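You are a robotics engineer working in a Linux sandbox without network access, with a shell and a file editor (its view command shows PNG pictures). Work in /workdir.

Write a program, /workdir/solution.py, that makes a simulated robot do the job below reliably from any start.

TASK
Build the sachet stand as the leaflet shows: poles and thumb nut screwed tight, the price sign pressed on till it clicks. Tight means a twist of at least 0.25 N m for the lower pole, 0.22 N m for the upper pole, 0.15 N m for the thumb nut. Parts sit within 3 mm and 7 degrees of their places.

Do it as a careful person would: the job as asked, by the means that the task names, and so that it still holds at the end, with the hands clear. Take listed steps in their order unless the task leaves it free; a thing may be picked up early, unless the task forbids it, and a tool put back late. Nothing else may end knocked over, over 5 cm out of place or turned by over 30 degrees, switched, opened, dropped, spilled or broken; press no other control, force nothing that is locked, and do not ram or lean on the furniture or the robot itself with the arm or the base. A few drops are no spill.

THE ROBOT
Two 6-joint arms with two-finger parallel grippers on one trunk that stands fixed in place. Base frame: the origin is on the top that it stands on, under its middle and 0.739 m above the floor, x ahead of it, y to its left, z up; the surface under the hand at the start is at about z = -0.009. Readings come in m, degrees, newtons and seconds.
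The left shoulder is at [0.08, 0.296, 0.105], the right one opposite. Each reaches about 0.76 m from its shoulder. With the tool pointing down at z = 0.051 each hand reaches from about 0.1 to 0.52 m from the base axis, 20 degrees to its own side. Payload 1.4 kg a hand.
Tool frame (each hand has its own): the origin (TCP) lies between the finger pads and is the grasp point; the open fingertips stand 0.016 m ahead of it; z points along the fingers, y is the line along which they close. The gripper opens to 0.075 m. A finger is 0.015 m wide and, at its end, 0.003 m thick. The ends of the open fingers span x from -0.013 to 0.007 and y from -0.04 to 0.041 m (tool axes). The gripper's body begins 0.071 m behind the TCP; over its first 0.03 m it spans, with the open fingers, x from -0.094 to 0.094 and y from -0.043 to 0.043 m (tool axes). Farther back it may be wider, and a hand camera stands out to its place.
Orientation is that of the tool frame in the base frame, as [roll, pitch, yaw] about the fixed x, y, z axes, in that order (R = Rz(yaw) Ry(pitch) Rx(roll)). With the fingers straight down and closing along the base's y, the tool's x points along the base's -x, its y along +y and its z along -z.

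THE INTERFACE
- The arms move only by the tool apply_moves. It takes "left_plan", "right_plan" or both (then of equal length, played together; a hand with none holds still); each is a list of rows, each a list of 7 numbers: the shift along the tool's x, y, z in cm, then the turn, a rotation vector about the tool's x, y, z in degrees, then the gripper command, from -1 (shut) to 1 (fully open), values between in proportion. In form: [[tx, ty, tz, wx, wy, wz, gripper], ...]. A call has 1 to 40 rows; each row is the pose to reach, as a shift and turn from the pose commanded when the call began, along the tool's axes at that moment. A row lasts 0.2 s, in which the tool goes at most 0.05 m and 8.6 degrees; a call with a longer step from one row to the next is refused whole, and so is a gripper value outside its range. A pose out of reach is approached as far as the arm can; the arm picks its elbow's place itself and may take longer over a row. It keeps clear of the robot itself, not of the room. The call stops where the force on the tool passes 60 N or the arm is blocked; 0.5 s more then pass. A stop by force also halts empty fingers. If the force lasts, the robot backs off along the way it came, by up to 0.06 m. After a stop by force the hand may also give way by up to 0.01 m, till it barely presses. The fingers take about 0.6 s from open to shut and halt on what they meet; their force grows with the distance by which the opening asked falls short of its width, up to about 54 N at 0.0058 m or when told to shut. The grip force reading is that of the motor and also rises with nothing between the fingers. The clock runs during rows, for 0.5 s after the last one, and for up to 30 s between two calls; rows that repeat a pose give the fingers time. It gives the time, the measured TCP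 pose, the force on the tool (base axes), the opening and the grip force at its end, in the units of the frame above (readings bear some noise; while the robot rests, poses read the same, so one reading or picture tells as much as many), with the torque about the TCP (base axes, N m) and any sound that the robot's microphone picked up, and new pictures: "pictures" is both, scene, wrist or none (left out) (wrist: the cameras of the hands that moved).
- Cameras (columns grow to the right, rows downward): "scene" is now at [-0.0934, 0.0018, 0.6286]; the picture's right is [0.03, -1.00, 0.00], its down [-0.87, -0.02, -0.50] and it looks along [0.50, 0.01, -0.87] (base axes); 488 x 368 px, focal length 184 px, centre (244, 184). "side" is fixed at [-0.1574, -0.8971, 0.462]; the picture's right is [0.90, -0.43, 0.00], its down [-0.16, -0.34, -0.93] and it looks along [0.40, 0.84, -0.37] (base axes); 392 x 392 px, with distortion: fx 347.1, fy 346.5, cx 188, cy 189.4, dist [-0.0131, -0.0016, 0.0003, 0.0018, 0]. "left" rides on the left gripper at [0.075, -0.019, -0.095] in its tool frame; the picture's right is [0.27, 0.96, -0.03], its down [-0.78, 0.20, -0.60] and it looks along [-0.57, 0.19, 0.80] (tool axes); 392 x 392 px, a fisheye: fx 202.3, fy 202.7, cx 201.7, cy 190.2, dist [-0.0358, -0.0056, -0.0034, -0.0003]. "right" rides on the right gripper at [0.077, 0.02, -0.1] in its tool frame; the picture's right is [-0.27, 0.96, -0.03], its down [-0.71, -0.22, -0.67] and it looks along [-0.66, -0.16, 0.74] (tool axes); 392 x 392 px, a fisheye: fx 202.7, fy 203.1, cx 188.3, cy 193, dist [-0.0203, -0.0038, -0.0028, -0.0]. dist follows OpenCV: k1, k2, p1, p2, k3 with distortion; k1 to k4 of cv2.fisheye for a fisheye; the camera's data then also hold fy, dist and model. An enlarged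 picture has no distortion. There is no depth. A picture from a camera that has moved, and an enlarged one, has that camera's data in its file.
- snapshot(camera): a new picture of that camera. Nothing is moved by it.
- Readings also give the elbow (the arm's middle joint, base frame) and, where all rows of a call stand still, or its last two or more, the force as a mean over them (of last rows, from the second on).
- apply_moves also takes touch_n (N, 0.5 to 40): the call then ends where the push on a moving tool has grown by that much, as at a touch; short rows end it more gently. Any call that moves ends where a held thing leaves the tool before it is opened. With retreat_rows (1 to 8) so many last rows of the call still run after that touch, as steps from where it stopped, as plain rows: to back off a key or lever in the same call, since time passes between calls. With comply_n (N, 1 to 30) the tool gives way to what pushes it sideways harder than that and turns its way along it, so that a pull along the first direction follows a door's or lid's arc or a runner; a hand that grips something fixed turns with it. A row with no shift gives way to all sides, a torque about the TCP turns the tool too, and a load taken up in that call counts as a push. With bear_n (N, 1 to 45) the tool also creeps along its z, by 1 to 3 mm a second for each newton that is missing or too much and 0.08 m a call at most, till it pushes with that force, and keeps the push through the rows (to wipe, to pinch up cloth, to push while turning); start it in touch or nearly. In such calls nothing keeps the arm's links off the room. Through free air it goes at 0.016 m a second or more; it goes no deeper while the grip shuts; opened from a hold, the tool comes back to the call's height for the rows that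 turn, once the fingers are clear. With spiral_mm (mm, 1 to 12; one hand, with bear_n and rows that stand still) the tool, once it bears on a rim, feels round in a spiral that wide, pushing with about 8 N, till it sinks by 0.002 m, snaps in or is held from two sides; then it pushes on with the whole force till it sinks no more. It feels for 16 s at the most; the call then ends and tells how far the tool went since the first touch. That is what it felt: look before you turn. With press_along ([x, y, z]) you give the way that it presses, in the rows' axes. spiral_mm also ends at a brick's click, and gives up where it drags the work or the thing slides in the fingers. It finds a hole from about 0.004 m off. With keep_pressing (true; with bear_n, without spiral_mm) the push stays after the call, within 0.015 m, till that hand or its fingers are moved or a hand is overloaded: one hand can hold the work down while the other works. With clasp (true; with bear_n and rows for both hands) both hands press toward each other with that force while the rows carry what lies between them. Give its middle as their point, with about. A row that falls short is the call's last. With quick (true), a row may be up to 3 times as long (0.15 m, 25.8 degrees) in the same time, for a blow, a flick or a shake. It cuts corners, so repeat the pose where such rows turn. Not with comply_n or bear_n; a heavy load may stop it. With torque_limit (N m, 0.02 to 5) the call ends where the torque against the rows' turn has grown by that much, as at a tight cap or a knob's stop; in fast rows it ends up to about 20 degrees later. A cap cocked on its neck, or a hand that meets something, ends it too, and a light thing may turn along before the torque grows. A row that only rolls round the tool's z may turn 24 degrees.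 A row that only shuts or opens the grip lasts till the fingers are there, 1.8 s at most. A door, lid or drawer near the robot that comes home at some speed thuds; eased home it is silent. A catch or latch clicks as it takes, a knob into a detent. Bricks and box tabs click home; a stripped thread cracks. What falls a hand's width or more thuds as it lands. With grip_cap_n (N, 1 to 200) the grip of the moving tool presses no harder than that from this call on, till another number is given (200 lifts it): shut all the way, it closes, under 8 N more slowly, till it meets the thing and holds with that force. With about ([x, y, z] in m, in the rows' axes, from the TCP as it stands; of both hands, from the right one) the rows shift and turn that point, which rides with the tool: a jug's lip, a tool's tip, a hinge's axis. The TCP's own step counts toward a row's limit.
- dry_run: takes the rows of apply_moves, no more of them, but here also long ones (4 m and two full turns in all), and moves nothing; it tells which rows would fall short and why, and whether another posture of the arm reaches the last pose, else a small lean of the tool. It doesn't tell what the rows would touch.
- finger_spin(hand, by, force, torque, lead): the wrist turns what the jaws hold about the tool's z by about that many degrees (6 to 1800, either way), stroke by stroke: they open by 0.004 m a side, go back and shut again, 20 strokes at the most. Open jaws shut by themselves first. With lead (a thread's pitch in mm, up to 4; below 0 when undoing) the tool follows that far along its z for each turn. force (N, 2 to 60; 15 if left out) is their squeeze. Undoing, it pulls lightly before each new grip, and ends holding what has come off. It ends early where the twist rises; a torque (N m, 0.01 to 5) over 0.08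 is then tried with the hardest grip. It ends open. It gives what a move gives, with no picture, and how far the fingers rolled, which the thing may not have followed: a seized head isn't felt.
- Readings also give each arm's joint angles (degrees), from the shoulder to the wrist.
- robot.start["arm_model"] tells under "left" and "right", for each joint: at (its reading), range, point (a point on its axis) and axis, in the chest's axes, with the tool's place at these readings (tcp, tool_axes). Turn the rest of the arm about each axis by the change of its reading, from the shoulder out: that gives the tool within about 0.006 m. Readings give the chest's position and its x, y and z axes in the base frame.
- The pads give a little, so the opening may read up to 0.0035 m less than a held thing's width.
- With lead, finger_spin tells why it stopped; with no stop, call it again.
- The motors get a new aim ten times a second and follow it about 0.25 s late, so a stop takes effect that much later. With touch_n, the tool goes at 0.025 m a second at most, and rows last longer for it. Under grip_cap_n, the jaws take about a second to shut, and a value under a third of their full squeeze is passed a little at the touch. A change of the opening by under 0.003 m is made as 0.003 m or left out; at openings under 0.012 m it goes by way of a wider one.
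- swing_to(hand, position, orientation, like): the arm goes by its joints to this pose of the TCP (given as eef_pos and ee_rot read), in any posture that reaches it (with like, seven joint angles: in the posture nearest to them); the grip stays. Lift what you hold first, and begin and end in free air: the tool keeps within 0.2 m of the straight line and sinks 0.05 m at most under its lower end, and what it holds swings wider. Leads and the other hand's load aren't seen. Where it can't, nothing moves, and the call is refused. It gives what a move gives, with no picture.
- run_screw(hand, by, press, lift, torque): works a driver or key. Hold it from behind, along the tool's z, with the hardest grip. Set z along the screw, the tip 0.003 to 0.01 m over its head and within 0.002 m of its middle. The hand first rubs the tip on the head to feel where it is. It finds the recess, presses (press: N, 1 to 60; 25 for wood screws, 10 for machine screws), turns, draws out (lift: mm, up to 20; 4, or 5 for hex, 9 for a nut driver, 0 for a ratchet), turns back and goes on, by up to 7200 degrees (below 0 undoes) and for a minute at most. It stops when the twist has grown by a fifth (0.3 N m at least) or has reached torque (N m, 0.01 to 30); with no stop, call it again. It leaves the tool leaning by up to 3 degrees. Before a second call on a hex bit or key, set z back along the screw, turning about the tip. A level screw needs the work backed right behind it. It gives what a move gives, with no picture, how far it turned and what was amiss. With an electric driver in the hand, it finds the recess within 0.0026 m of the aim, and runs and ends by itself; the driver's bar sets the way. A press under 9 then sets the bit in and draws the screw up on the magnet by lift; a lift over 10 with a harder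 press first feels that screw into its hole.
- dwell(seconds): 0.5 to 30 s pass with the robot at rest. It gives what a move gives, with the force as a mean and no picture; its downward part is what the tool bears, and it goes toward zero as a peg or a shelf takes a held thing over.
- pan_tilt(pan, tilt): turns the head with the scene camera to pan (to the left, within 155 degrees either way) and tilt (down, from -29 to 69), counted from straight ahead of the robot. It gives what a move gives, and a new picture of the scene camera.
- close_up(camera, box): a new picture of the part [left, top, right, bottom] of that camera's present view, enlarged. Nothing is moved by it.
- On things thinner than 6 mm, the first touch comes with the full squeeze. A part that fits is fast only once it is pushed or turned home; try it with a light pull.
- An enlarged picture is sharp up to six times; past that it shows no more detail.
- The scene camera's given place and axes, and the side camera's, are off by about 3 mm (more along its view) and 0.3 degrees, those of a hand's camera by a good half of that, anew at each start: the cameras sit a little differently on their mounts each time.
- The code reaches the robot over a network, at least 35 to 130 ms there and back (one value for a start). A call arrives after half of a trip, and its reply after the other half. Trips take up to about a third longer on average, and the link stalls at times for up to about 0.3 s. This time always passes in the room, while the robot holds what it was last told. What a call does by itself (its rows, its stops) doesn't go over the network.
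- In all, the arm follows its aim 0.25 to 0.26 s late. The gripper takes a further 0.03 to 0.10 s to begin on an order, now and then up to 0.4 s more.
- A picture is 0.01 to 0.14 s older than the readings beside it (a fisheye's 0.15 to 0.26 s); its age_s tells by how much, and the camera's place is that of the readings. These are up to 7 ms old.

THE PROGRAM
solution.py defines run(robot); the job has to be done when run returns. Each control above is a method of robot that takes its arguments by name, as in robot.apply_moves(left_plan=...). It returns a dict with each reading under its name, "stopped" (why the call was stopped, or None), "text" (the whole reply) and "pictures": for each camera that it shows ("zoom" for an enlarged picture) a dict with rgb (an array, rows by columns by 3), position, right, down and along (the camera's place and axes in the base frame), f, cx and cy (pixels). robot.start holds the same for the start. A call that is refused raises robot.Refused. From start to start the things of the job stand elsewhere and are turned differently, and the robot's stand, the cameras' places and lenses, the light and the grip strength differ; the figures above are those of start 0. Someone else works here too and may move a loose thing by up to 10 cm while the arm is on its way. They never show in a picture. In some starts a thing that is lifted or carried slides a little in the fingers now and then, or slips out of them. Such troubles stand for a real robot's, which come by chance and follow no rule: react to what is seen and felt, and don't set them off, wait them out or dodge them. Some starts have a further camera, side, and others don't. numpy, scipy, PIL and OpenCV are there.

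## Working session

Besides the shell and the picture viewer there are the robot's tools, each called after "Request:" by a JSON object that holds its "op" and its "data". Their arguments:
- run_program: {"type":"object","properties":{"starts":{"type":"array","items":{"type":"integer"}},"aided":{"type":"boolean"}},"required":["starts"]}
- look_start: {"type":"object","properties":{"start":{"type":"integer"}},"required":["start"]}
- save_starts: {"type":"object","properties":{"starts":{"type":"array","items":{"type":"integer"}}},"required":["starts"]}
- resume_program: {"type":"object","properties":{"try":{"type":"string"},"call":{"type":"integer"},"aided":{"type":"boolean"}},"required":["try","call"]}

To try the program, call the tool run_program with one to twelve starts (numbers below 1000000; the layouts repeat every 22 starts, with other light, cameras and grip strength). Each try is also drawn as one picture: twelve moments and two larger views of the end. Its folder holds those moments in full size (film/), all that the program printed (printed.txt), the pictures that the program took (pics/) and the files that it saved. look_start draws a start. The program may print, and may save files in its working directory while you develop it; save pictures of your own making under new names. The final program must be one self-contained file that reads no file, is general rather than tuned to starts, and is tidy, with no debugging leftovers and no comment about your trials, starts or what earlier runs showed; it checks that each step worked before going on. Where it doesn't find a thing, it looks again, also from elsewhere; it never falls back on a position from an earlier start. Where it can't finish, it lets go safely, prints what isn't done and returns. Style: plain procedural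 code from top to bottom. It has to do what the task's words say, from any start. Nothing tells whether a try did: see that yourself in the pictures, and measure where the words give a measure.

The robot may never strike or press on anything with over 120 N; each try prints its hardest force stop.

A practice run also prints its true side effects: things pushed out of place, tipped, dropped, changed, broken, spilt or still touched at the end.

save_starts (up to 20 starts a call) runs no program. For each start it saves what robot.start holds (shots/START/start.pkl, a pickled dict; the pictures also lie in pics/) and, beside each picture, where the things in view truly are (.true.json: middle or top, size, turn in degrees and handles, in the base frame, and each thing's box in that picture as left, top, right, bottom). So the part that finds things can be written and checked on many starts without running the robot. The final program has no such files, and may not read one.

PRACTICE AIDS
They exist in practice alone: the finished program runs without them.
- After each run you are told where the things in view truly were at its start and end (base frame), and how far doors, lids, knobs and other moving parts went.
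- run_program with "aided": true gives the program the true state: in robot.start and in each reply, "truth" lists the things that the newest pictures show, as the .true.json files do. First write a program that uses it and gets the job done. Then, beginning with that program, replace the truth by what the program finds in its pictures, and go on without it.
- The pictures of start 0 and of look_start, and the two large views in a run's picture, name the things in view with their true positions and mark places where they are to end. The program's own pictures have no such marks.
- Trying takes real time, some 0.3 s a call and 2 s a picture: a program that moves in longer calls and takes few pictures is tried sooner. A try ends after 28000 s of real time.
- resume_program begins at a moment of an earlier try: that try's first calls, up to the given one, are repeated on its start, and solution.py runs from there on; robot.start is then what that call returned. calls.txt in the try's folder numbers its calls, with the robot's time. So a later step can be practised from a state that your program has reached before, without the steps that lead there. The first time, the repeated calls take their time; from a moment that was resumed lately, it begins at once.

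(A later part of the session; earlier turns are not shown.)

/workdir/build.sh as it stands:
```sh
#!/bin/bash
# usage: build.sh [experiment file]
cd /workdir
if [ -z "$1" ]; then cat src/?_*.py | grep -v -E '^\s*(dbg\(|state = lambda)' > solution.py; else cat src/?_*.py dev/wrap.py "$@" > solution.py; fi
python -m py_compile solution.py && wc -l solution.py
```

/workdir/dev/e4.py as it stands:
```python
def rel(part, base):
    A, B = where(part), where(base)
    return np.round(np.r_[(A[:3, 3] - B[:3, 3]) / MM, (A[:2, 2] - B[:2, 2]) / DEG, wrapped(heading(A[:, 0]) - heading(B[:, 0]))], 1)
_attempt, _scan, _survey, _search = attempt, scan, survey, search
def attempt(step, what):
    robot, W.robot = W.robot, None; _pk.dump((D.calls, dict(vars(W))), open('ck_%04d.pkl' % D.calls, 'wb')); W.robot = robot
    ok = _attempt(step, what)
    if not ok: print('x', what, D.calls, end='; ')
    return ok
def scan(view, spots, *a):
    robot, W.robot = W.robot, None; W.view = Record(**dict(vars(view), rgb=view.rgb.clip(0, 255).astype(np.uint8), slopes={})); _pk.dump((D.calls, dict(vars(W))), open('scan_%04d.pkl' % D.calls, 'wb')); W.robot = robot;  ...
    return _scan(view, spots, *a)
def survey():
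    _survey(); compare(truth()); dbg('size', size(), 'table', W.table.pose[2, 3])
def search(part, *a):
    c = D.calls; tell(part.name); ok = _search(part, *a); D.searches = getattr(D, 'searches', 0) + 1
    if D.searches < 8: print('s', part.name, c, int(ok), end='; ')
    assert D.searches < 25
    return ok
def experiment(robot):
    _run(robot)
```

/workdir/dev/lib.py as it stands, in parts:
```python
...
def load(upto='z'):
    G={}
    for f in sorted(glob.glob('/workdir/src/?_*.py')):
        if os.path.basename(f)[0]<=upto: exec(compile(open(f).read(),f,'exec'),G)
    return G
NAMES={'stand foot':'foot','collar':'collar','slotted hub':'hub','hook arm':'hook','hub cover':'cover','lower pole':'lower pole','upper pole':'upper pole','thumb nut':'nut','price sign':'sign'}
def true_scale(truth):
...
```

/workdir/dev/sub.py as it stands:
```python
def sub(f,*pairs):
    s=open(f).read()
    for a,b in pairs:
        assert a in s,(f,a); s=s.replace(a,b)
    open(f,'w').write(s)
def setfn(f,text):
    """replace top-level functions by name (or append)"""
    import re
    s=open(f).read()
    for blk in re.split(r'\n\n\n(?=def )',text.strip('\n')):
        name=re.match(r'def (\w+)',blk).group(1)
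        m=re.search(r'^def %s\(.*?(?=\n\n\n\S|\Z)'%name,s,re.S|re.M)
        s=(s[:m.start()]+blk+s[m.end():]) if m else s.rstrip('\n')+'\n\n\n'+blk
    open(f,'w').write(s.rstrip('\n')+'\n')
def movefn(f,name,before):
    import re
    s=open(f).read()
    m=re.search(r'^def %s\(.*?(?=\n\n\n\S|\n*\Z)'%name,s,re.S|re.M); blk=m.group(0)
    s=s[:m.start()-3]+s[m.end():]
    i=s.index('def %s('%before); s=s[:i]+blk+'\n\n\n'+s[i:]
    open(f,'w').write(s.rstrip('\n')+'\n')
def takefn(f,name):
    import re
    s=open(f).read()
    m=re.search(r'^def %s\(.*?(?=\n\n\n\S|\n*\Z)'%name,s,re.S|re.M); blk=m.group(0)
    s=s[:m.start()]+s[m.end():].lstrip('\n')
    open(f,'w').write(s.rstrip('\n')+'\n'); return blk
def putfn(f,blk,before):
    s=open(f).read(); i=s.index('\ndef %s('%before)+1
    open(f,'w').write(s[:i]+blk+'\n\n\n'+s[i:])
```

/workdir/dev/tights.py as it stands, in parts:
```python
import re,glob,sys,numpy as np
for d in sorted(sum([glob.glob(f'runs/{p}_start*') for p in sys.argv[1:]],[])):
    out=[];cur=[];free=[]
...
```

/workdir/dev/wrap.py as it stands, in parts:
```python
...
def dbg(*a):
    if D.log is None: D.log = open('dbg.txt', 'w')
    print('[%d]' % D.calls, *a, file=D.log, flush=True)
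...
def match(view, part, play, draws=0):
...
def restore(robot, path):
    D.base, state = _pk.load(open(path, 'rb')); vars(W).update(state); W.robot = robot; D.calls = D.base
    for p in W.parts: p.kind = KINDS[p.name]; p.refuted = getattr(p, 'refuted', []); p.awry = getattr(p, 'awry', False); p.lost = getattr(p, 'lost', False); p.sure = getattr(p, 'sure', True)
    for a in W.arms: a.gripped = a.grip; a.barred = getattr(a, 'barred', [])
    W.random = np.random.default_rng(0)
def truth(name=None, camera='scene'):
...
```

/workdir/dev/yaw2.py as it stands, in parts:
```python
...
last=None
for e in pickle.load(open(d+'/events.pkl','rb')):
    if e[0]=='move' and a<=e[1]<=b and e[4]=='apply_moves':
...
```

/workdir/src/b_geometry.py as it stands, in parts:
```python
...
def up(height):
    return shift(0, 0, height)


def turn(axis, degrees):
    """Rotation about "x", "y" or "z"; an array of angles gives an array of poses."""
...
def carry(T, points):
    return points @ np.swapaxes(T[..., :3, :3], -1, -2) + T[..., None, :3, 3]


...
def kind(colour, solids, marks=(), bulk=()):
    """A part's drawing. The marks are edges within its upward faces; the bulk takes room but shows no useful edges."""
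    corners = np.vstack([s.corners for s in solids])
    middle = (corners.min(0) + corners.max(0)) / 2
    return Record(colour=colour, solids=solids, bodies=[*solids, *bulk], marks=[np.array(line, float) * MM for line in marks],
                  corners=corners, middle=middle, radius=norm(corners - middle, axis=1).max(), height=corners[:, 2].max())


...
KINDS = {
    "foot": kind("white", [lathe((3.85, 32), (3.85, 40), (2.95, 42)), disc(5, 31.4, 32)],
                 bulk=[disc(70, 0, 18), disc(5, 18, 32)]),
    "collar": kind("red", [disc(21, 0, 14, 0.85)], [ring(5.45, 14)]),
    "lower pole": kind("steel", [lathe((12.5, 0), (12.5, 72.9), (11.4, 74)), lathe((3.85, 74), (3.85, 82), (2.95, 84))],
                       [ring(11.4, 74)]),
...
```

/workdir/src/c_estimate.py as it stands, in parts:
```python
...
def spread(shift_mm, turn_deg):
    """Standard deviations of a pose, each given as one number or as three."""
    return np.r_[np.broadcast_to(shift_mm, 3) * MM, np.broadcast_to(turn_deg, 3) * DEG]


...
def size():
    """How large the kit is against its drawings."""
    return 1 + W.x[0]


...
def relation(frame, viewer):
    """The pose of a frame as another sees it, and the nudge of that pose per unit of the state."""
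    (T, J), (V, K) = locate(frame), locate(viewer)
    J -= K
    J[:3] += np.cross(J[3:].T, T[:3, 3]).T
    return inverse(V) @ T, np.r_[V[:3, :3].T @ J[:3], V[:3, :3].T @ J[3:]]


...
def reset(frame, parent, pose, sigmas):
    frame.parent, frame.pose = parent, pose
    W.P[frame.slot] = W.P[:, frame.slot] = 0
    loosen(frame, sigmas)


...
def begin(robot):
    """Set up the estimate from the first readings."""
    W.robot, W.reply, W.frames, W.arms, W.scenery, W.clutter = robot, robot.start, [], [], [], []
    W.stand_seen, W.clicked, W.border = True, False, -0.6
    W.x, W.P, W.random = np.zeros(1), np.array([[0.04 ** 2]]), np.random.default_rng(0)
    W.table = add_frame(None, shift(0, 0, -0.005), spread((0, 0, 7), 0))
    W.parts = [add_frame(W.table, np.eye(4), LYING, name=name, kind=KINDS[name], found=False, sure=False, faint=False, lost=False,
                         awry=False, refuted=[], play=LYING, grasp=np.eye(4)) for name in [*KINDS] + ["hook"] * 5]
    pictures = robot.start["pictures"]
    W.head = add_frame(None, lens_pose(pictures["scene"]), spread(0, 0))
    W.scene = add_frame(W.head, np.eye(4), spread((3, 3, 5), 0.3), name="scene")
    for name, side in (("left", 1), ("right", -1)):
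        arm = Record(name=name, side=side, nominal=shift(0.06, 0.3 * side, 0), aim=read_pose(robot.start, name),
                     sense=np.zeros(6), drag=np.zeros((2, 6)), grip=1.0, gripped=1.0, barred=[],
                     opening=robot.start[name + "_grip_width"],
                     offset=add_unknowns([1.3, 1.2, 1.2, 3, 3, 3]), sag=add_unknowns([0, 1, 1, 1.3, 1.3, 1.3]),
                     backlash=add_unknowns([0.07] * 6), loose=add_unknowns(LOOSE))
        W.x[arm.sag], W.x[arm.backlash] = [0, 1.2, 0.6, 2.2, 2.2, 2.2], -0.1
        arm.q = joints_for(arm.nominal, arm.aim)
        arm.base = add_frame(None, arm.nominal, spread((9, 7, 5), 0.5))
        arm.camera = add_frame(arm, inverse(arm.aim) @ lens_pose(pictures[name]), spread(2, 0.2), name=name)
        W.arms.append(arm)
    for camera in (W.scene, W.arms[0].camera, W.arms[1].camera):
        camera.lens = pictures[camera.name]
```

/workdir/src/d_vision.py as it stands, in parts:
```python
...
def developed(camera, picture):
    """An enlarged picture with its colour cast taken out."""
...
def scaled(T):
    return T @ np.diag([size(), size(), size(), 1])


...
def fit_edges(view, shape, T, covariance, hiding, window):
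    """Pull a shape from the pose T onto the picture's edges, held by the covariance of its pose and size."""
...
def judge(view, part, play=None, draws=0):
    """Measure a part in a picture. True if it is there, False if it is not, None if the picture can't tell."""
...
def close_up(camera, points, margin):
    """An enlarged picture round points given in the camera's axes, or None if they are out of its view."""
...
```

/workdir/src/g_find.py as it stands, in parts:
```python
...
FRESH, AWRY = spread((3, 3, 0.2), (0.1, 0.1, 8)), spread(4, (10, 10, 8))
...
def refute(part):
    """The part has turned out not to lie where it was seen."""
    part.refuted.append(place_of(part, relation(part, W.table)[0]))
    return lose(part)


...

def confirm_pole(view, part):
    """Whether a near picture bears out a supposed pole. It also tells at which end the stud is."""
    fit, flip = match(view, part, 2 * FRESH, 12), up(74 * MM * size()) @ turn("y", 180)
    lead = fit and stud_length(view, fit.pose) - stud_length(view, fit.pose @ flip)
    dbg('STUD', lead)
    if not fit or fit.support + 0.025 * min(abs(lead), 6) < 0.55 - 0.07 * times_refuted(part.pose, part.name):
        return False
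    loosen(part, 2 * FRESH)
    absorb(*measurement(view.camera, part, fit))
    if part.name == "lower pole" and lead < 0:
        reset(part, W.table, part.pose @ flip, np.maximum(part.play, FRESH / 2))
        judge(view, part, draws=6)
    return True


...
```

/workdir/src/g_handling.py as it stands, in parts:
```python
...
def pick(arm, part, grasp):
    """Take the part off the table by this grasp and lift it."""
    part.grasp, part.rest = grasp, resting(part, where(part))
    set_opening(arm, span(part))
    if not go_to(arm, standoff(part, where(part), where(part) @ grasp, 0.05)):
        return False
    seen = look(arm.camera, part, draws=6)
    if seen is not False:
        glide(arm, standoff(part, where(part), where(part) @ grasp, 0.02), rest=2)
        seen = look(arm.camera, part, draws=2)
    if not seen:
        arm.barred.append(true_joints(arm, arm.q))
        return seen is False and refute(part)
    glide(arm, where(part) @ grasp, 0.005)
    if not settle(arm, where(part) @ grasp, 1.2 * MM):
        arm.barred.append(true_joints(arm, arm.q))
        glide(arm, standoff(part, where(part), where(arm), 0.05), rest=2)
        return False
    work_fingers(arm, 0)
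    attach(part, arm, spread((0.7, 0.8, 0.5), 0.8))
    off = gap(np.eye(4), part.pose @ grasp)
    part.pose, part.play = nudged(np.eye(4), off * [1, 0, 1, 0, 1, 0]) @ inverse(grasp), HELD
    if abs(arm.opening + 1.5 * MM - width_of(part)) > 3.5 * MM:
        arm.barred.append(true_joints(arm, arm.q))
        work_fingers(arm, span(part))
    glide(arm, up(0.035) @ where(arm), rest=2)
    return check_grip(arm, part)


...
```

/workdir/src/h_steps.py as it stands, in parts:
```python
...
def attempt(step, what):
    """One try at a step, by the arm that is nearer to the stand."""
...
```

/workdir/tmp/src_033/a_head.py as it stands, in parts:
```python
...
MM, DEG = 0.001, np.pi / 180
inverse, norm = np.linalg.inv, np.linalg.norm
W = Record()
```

```bash
cd /workdir && cat dev/lib.py | head -12; ls runs/034_start65/pics | sed -n '9,12p'; cat > dev/studs.py <<'E'
import sys,glob,json,pickle; sys.path.insert(0,'dev')
from lib import *
G=load(); globals().update(G); G['dbg']=lambda *a:None
for d in sorted(sum([glob.glob(f'runs/{p}_start*') for p in sys.argv[1:]],[])):
    ev=pickle.load(open(d+'/events.pkl','rb')); Z=sorted(glob.glob(d+'/pics/*zoom*.png'),key=lambda f:int(f.split('/')[-1].split('_')[0]))
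    out=[]; last=None
    for e in ev:
        if e[0]=='move': last=e; continue
        if e[-1]!='lower pole' or e[2]=='scene' or e[8]<0.9 or e[7]<0.25: continue
        pose=e[4]; top=carry(pose,np.array([[0,0,.074]]))[0]
        facing=-pose[:3,2]@top/norm(top)
        if norm(top)>0.22 or facing<0.3 or last[2][e[2]+'_grip_width']<0.03 or len(out)>=4 and '65' not in d or len(out)>8: continue
        if e[10]>=len(Z): continue
        pic=json.load(open(Z[e[10]][:-3]+'json')); pic['rgb']=cv2.imread(Z[e[10]])[...,::-1]
        v=developed(None,pic); W.x=np.array([e[9]-1])
        f=fit_edges(v,KINDS['lower pole'],pose,np.diag(np.r_[spread(.5,.5),.002]**2),[],2.5)
        z=carry(inverse(scaled(f.pose)),f.edges.points); stud=norm(z[:,:2],axis=1)<6*MM
        out.append('%d d%.0f %.2f/%.2f'%(e[1],norm(top)*100,f.support,f.weight[stud].mean()))
    print(d[5:].replace('start',''),' | '.join(out).replace('0.','.'))
E
timeout 500 python3 dev/studs.py 033 034
```

```text
import glob,pickle,sys,os
import numpy as np, cv2
def load(upto='z'):
    G={}
    for f in sorted(glob.glob('/workdir/src/?_*.py')):
        if os.path.basename(f)[0]<=upto: exec(compile(open(f).read(),f,'exec'),G)
    return G
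NAMES={'stand foot':'foot','collar':'collar','slotted hub':'hub','hook arm':'hook','hub cover':'cover','lower pole':'lower pole','upper pole':'upper pole','thumb nut':'nut','price sign':'sign'}
def true_scale(truth):
    N={'stand foot':[140,140,42],'hook arm':[74],'slotted hub':[58],'upper pole':[25,25,126.7],'lower pole':[25,25,84]}
    a=b=0
    for t in truth:
004_scene.json
004_scene.png
005_zoom.json
005_zoom.png
033_111 107 d14 .63/.44 | 126 d18 .56/.47 | 131 d18 .55/.42 | 133 d14 .61/.62
033_112 179 d17 .67/.52 | 181 d13 .69/.79 | 212 d12 .64/.54 | 226 d12 .66/.58
033_114 158 d18 .70/.51 | 160 d14 .74/.73 | 192 d12 .71/.53 | 206 d12 .67/.48
033_115 163 d15 .70/.49 | 190 d15 .65/.60 | 192 d13 .55/.34 | 208 d18 .57/.39
033_116 122 d15 .60/.55 | 124 d13 .70/.52 | 138 d18 .54/.49 | 164 d18 .65/.58
033_117 130 d14 .65/.47 | 132 d12 .58/.44 | 147 d18 .61/.49 | 153 d17 .64/.56
033_118 102 d14 .74/.48 | 104 d12 .73/.50 | 119 d18 .59/.50 | 124 d18 .68/.53
033_119 108 d14 .64/.41 | 110 d12 .63/.54 | 124 d18 .58/.48 | 133 d18 .62/.49
033_120 175 d18 .67/.49 | 177 d14 .74/.73 | 210 d12 .72/.45 | 224 d12 .73/.50
033_121 141 d18 .60/.56 | 143 d14 .63/.60 | 174 d12 .68/.67 | 188 d12 .64/.67
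033_135 122 d17 .64/.53 | 124 d13 .64/.57 | 158 d12 .68/.57 | 172 d12 .68/.53
033_157 130 d18 .65/.46 | 132 d14 .71/.60 | 164 d13 .64/.58 | 178 d13 .63/.56
034_132 136 d14 .66/.49 | 138 d12 .64/.51 | 153 d18 .63/.45 | 159 d18 .67/.61
034_141 137 d14 .77/.51 | 139 d12 .70/.63 | 153 d18 .61/.41 | 162 d18 .68/.53
034_56 109 d15 .80/.64 | 111 d13 .80/.61 | 126 d18 .61/.58 | 132 d18 .66/.52
034_57 134 d17 .64/.36 | 136 d14 .74/.57 | 177 d12 .66/.49 | 191 d12 .66/.52
034_58 120 d14 .62/.44 | 122 d13 .62/.58 | 138 d19 .62/.55 | 144 d18 .63/.47
034_59 107 d14 .75/.41 | 109 d12 .76/.52 | 157 d14 .75/.51 | 159 d13 .65/.35
034_60 137 d14 .68/.53 | 139 d13 .63/.47 | 153 d18 .60/.46 | 156 d18 .60/.39
034_61 117 d14 .65/.40 | 119 d13 .57/.50 | 132 d18 .61/.44 | 135 d18 .57/.52
034_62 135 d14 .74/.51 | 137 d12 .63/.51 | 151 d18 .60/.48 | 156 d18 .67/.43
034_63 184 d18 .59/.38 | 186 d14 .62/.61 | 219 d12 .60/.41 | 233 d12 .60/.49
034_64 124 d17 .50/.22 | 126 d14 .49/.28 | 139 d16 .50/.25 | 144 d15 .62/.29
034_65 186 d14 .51/.12 | 188 d13 .44/.10 | 203 d19 .30/.12 | 209 d17 .36/.13 | 211 d13 .42/.10 | 231 d16 .39/.06 | 235 d17 .43/.13 | 237 d13 .42/.07 | 318 d18 .65/.57
```

```bash
cd /workdir && python3 - <<'E'
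import sys; sys.path.insert(0,'dev')
from sub import *
B,C,D,F,G,H,S=['src/'+n+'.py' for n in 'b_geometry c_estimate d_vision f_motion g_find g_handling h_steps'.split()]
putfn(G,'''def turn_round(view, part):
    """Swap the two ends of the lower pole in the estimate."""
    length = (74 + 10 * abs(part.pose[2, 2])) * MM * size()
    reset(part, W.table, part.pose @ up(length) @ turn("y", 180), np.maximum(part.play, FRESH / 2))
    judge(view, part, draws=6)''','confirm_pole')
sub(G,("""        reset(part, W.table, part.pose @ flip, np.maximum(part.play, FRESH / 2))
        judge(view, part, draws=6)
""","""        turn_round(view, part)
"""))
putfn(G,'''def confirm_stud(camera, part):
    """Check from close by that the lower pole's near end looks more like the stud than its other end; else swap them."""
    view = close_up(camera, carry(scaled(relation(part, camera)[0]), part.kind.corners), 8 * MM)
    fit = view and match(view, part, part.play)
    if not fit or not fit.edges.mark.any():
        return True
    stud = fit.weight[norm(carry(inverse(fit.pose), fit.edges.points)[:, :2], axis=1) < 6 * MM]
    dbg('STUD near', len(stud), stud.mean())
    if len(stud) < 8 or stud.mean() > W.other_end:
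        return True
    W.other_end = stud.mean()
    turn_round(view, part)
    return False''','examine')
sub(C,("W.stand_seen, W.clicked, W.border = True, False, -0.6","W.stand_seen, W.clicked, W.border, W.other_end = True, False, -0.6, 0.18"))
sub(H,("""        return seen is False and refute(part)
""","""        return seen is False and refute(part)
    if part.name == "lower pole" and not confirm_stud(arm.camera, part):
        return False
"""))
E
sed -i "s/    W.random = np.random.default_rng(0)/    W.random = np.random.default_rng(0); W.other_end = getattr(W, 'other_end', 0.18)/" dev/wrap.py
ls runs/034_start65/ck_0[012]*; cat > dev/e8.py <<'E'
def experiment(robot):
    restore(robot, '/workdir/runs/034_start65/ck_0219.pkl')
    for _ in range(3):
        if attempt(screw_on, "lower pole"): break
E
./build.sh dev/e8.py; grep -n "restore(" dev/e[0-9].py | head -3
```

```text
runs/034_start65/ck_0079.pkl
runs/034_start65/ck_0113.pkl
runs/034_start65/ck_0219.pkl
runs/034_start65/ck_0278.pkl
2372 solution.py
dev/e8.py:2:    restore(robot, '/workdir/runs/034_start65/ck_0219.pkl')
```

Request:
{"op": "resume_program", "data": {"try": "034_start65", "call": 219}}

```text
start 65: the program ran to its end; ended at 383 s after 87 calls; force stops 0; side effects: sachet low is still touched; picture: runs/035_start65/film.png
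truly, at the start (base frame, m): stand foot middle [0.354, 0.086, 0.012], turned -80.0 degrees; collar middle [0.189, 0.389, -0.001], turned 95.0 degrees; slotted hub middle [0.139, -0.215, 0.003], turned 14.0 degrees; hook arm middle [0.171, 0.189, 0.005], turned -152.0 degrees; hook arm middle [0.154, 0.293, 0.005], turned -105.0 degrees; hook arm middle [0.294, 0.21, 0.005], turned -62.0 degrees; hook arm middle [0.386, 0.237, 0.005], turned -69.0 degrees; hook arm middle [0.386, 0.353, 0.005], turned -168.0 degrees; hook arm middle [0.344, 0.448, 0.005], turned 177.0 degrees; hub cover middle [0.469, -0.132, -0.004], turned -117.0 degrees; lower pole middle [0.331, 0.299, 0.004], turned 2.0 degrees; upper pole middle [0.377, -0.137, 0.052], turned -45.0 degrees; thumb nut middle [0.226, -0.177, -0.002], turned -111.0 degrees; price sign middle [0.131, 0.044, 0.008], turned 159.0 degrees; plug-in bulb middle [0.379, -0.285, 0.001], turned -90.0 degrees; rosette middle [0.426, -0.309, 0.001], turned -60.0 degrees
truly, at the end (base frame, m): stand foot middle [0.354, 0.086, 0.012], turned -80.0 degrees; collar middle [0.354, 0.086, 0.016], turned -19.0 degrees; slotted hub middle [0.139, -0.215, 0.003], turned 14.0 degrees; hook arm middle [0.171, 0.189, 0.005], turned -152.0 degrees; hook arm middle [0.154, 0.293, 0.005], turned -105.0 degrees; hook arm middle [0.294, 0.21, 0.005], turned -62.0 degrees; hook arm middle [0.386, 0.237, 0.005], turned -69.0 degrees; hook arm middle [0.386, 0.353, 0.005], turned -168.0 degrees; hook arm middle [0.344, 0.448, 0.005], turned 177.0 degrees; hub cover middle [0.469, -0.132, -0.004], turned -117.0 degrees; lower pole middle [0.354, 0.086, 0.067], turned -75.0 degrees; upper pole middle [0.377, -0.137, 0.052], turned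 -45.0 degrees; thumb nut middle [0.226, -0.177, -0.002], turned -111.0 degrees; price sign middle [0.131, 0.044, 0.008], turned 159.0 degrees; sachet stand leaflet middle [0.573, 0.194, 0.12], turned -83.0 degrees; plug-in bulb middle [0.233, -0.317, 0.001], turned -61.0 degrees
, in pass_edge
    dbg('EDGE', part.name, edge, count, rel(part, named('foot')), height_of(part))
                                        ^^^
NameError: name 'rel' is not defined. Did you mean: 're'?

calls 306 real s 297
```

```bash
cd /workdir && ./dv 035_start65 219 310 'PLAN|STEP|stopped|EDGE|SEARCH|STUD|fit (left|right) lower' 110 | sed 's/lower pole/LP/'
```

```text
[220] fit left LP sup .46 sh .81 sur 10 mm [0. 1.2 -8.6] deg [-.1 3.3 -3.2]
[221] fit left LP sup .48 sh .79 sur 8 mm [-.1 1. -7.4] deg [-.2 1.8 -1.5]
[223] fit left LP sup .54 sh .73 sur 2 mm [-0. -.7 -3.2] deg [1.3 -.1 0.]
[231] fit left LP sup .38 sh 1.00 sur 6 mm [.3 4.8 -2.4] deg [-.3 -1.4 1.3]
[231] PLAN LP left -.98 False
[235] fit left LP sup .38 sh 1.00 sur 5 mm [.8 2.2 -2.5] deg [-.4 -4.6 3.9]
[237] fit left LP sup .40 sh 1.00 sur 3 mm [-.3 .7 -1.7] deg [-.1 -.8 .7]
[238] fit left LP sup .42 sh 1.00 sur 2 mm [-0. .1 -2.] deg [0. -.6 .6]
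[238] STUD near 29 .07144924149067208
[238] fit left LP sup .81 sh 1.00 sur 10 mm [-.1 -4.9 -3.1] deg [.1 2.1 -1.5]
[238] PLAN LP right .5 [.23 -.07 .01 0.]
[240] SEARCH LP
[252] fit left LP sup .72 sh .92 sur 15 mm [-2.6 -9.7 10.2] deg [-12.3 -1.5 2.7]
[252] STUD -5.3602824
[252] fit left LP sup .73 sh 1.00 sur 3 mm [-3. -2. 6.4] deg [12.6 7.3 4.]
[252] PLAN LP left -.57 [.25 -.03 -.01 1.]
[258] fit left LP sup .75 sh 1.00 sur 4 mm [-.8 1.4 1.4] deg [-3.3 2.6 1.3]
[260] fit left LP sup .80 sh 1.00 sur 1 mm [.1 -.3 -.8] deg [.2 3.4 .3]
[261] fit left LP sup .80 sh 1.00 sur 0 mm [-.1 -0. -.7] deg [-.2 1.1 .1]
[267] fit left LP sup .69 sh .78 sur 1 mm [-.5 -.6 -.6] deg [0. 2.9 -.1]
[269] fit left LP sup .82 sh .78 sur 1 mm [-.1 -.2 .4] deg [.5 -11.1 -1.6]
[276] fit left LP sup .79 sh 1.00 sur 1 mm [-.1 -1. -.5] deg [.2 -.8 -.1]
[276] PLAN LP left -.98 False
[280] fit left LP sup .68 sh 1.00 sur 2 mm [.4 -.7 1.] deg [-.3 -5.3 4.5]
[282] fit left LP sup .73 sh 1.00 sur 1 mm [-.3 -.7 .9] deg [-.2 1.5 -1.2]
[283] fit left LP sup .73 sh 1.00 sur 1 mm [-.1 -.5 .8] deg [-.2 1. -.8]
[283] STUD near 29 .7987568066687993
[289] fit left LP sup .87 sh .74 sur 1 mm [.6 -.7 1.8] deg [-.3 .7 .2]
[291] fit left LP sup .73 sh .74 sur 0 mm [0. -.3 1.8] deg [-.1 -.1 .2]
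[298] fit left LP sup .75 sh .74 sur 1 mm [-.1 -.5 1.5] deg [.1 .3 -.3]
[305] fit left LP sup .71 sh .73 sur 0 mm [-.1 -.2 1.3] deg [-0. -2. 1.5]
 dbg('EDGE',part.name,edge,count,rel(part,named('foot')),height_of(part))
```

```bash
cd /workdir && sed -e 's/facing<0.3 or/facing>0.3 or/' -e "s#f.support,f.weight\[stud\].mean()#stud.sum(),f.weight[stud].mean() if stud.any() else 0#" -e 's#%.2f/%.2f#%d/%.2f#' dev/studs.py > tmp/studs2.py && timeout 500 python3 tmp/studs2.py 029 032 033 034 | grep ' d'
```

```text
029_13 111 d19 16/.10 | 113 d16 15/.12 | 127 d20 19/.50
029_14 105 d19 11/.39 | 107 d18 9/.34 | 123 d20 12/.47 | 130 d19 15/.28
029_19 137 d19 17/.10 | 139 d16 16/.17 | 217 d20 6/.03 | 219 d18 3/.03
029_20 129 d19 0/.00 | 131 d17 0/.00 | 145 d19 0/.00
029_21 142 d19 12/.29 | 144 d17 10/.32 | 158 d19 13/.14
032_110 119 d19 6/.37 | 121 d17 0/.00 | 135 d19 6/.37 | 162 d18 19/.07
032_113 107 d18 20/.23 | 109 d15 19/.32 | 123 d19 22/.29
032_35 111 d19 17/.24 | 113 d16 15/.16 | 127 d19 20/.36
032_36 102 d19 6/.19 | 104 d17 0/.00 | 118 d19 6/.24 | 124 d19 17/.23
032_41 132 d19 17/.08 | 134 d16 16/.52 | 149 d20 20/.37
032_43 129 d20 0/.00 | 131 d19 0/.00 | 146 d20 0/.00
033_112 155 d18 16/.21 | 157 d15 15/.15 | 173 d19 20/.32
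033_114 111 d21 4/.86 | 113 d19 0/.00 | 127 d21 4/.50 | 135 d19 17/.31
033_116 143 d20 22/.19 | 145 d17 21/.28 | 160 d20 20/.52
033_117 105 d19 6/.55 | 107 d17 0/.00 | 121 d19 7/.12
033_120 130 d18 0/.00 | 132 d17 0/.00 | 146 d18 0/.00 | 153 d19 17/.67
033_121 123 d19 15/.17 | 125 d16 14/.13 | 138 d19 18/.54
033_135 100 d18 19/.30 | 102 d15 18/.25 | 118 d19 21/.19
033_157 109 d19 20/.34 | 111 d16 19/.63 | 126 d20 22/.08
034_57 110 d19 17/.48 | 112 d16 15/.40 | 127 d19 19/.34
034_58 98 d19 5/.29 | 100 d17 0/.00 | 114 d19 5/.38
034_59 133 d19 0/.00
034_63 161 d19 18/.12 | 163 d16 18/.29 | 179 d20 20/.49
034_65 123 d20 0/.00 | 125 d19 0/.00 | 138 d20 0/.00
```

```bash
cd /workdir && python3 - <<'E'
s=open('dev/e4.py').read(); i=s.index('_attempt, _scan'); 
if s.startswith('def rel'):
    open('dev/wrap.py','a').write(s[:i]); open('dev/e4.py','w').write(s[i:])
E
cp -r src tmp/src_036; ./build.sh && python3 dev/lint.py solution.py | grep -v -E "unused local|UNDEFINED None"; ./build.sh dev/e4.py; grep -c "^def rel(" solution.py
```

```text
2271 solution.py
unused ['run']
lines 2272 {120: 76, 130: 1, 140: 0, 150: 0}
2389 solution.py
1
```

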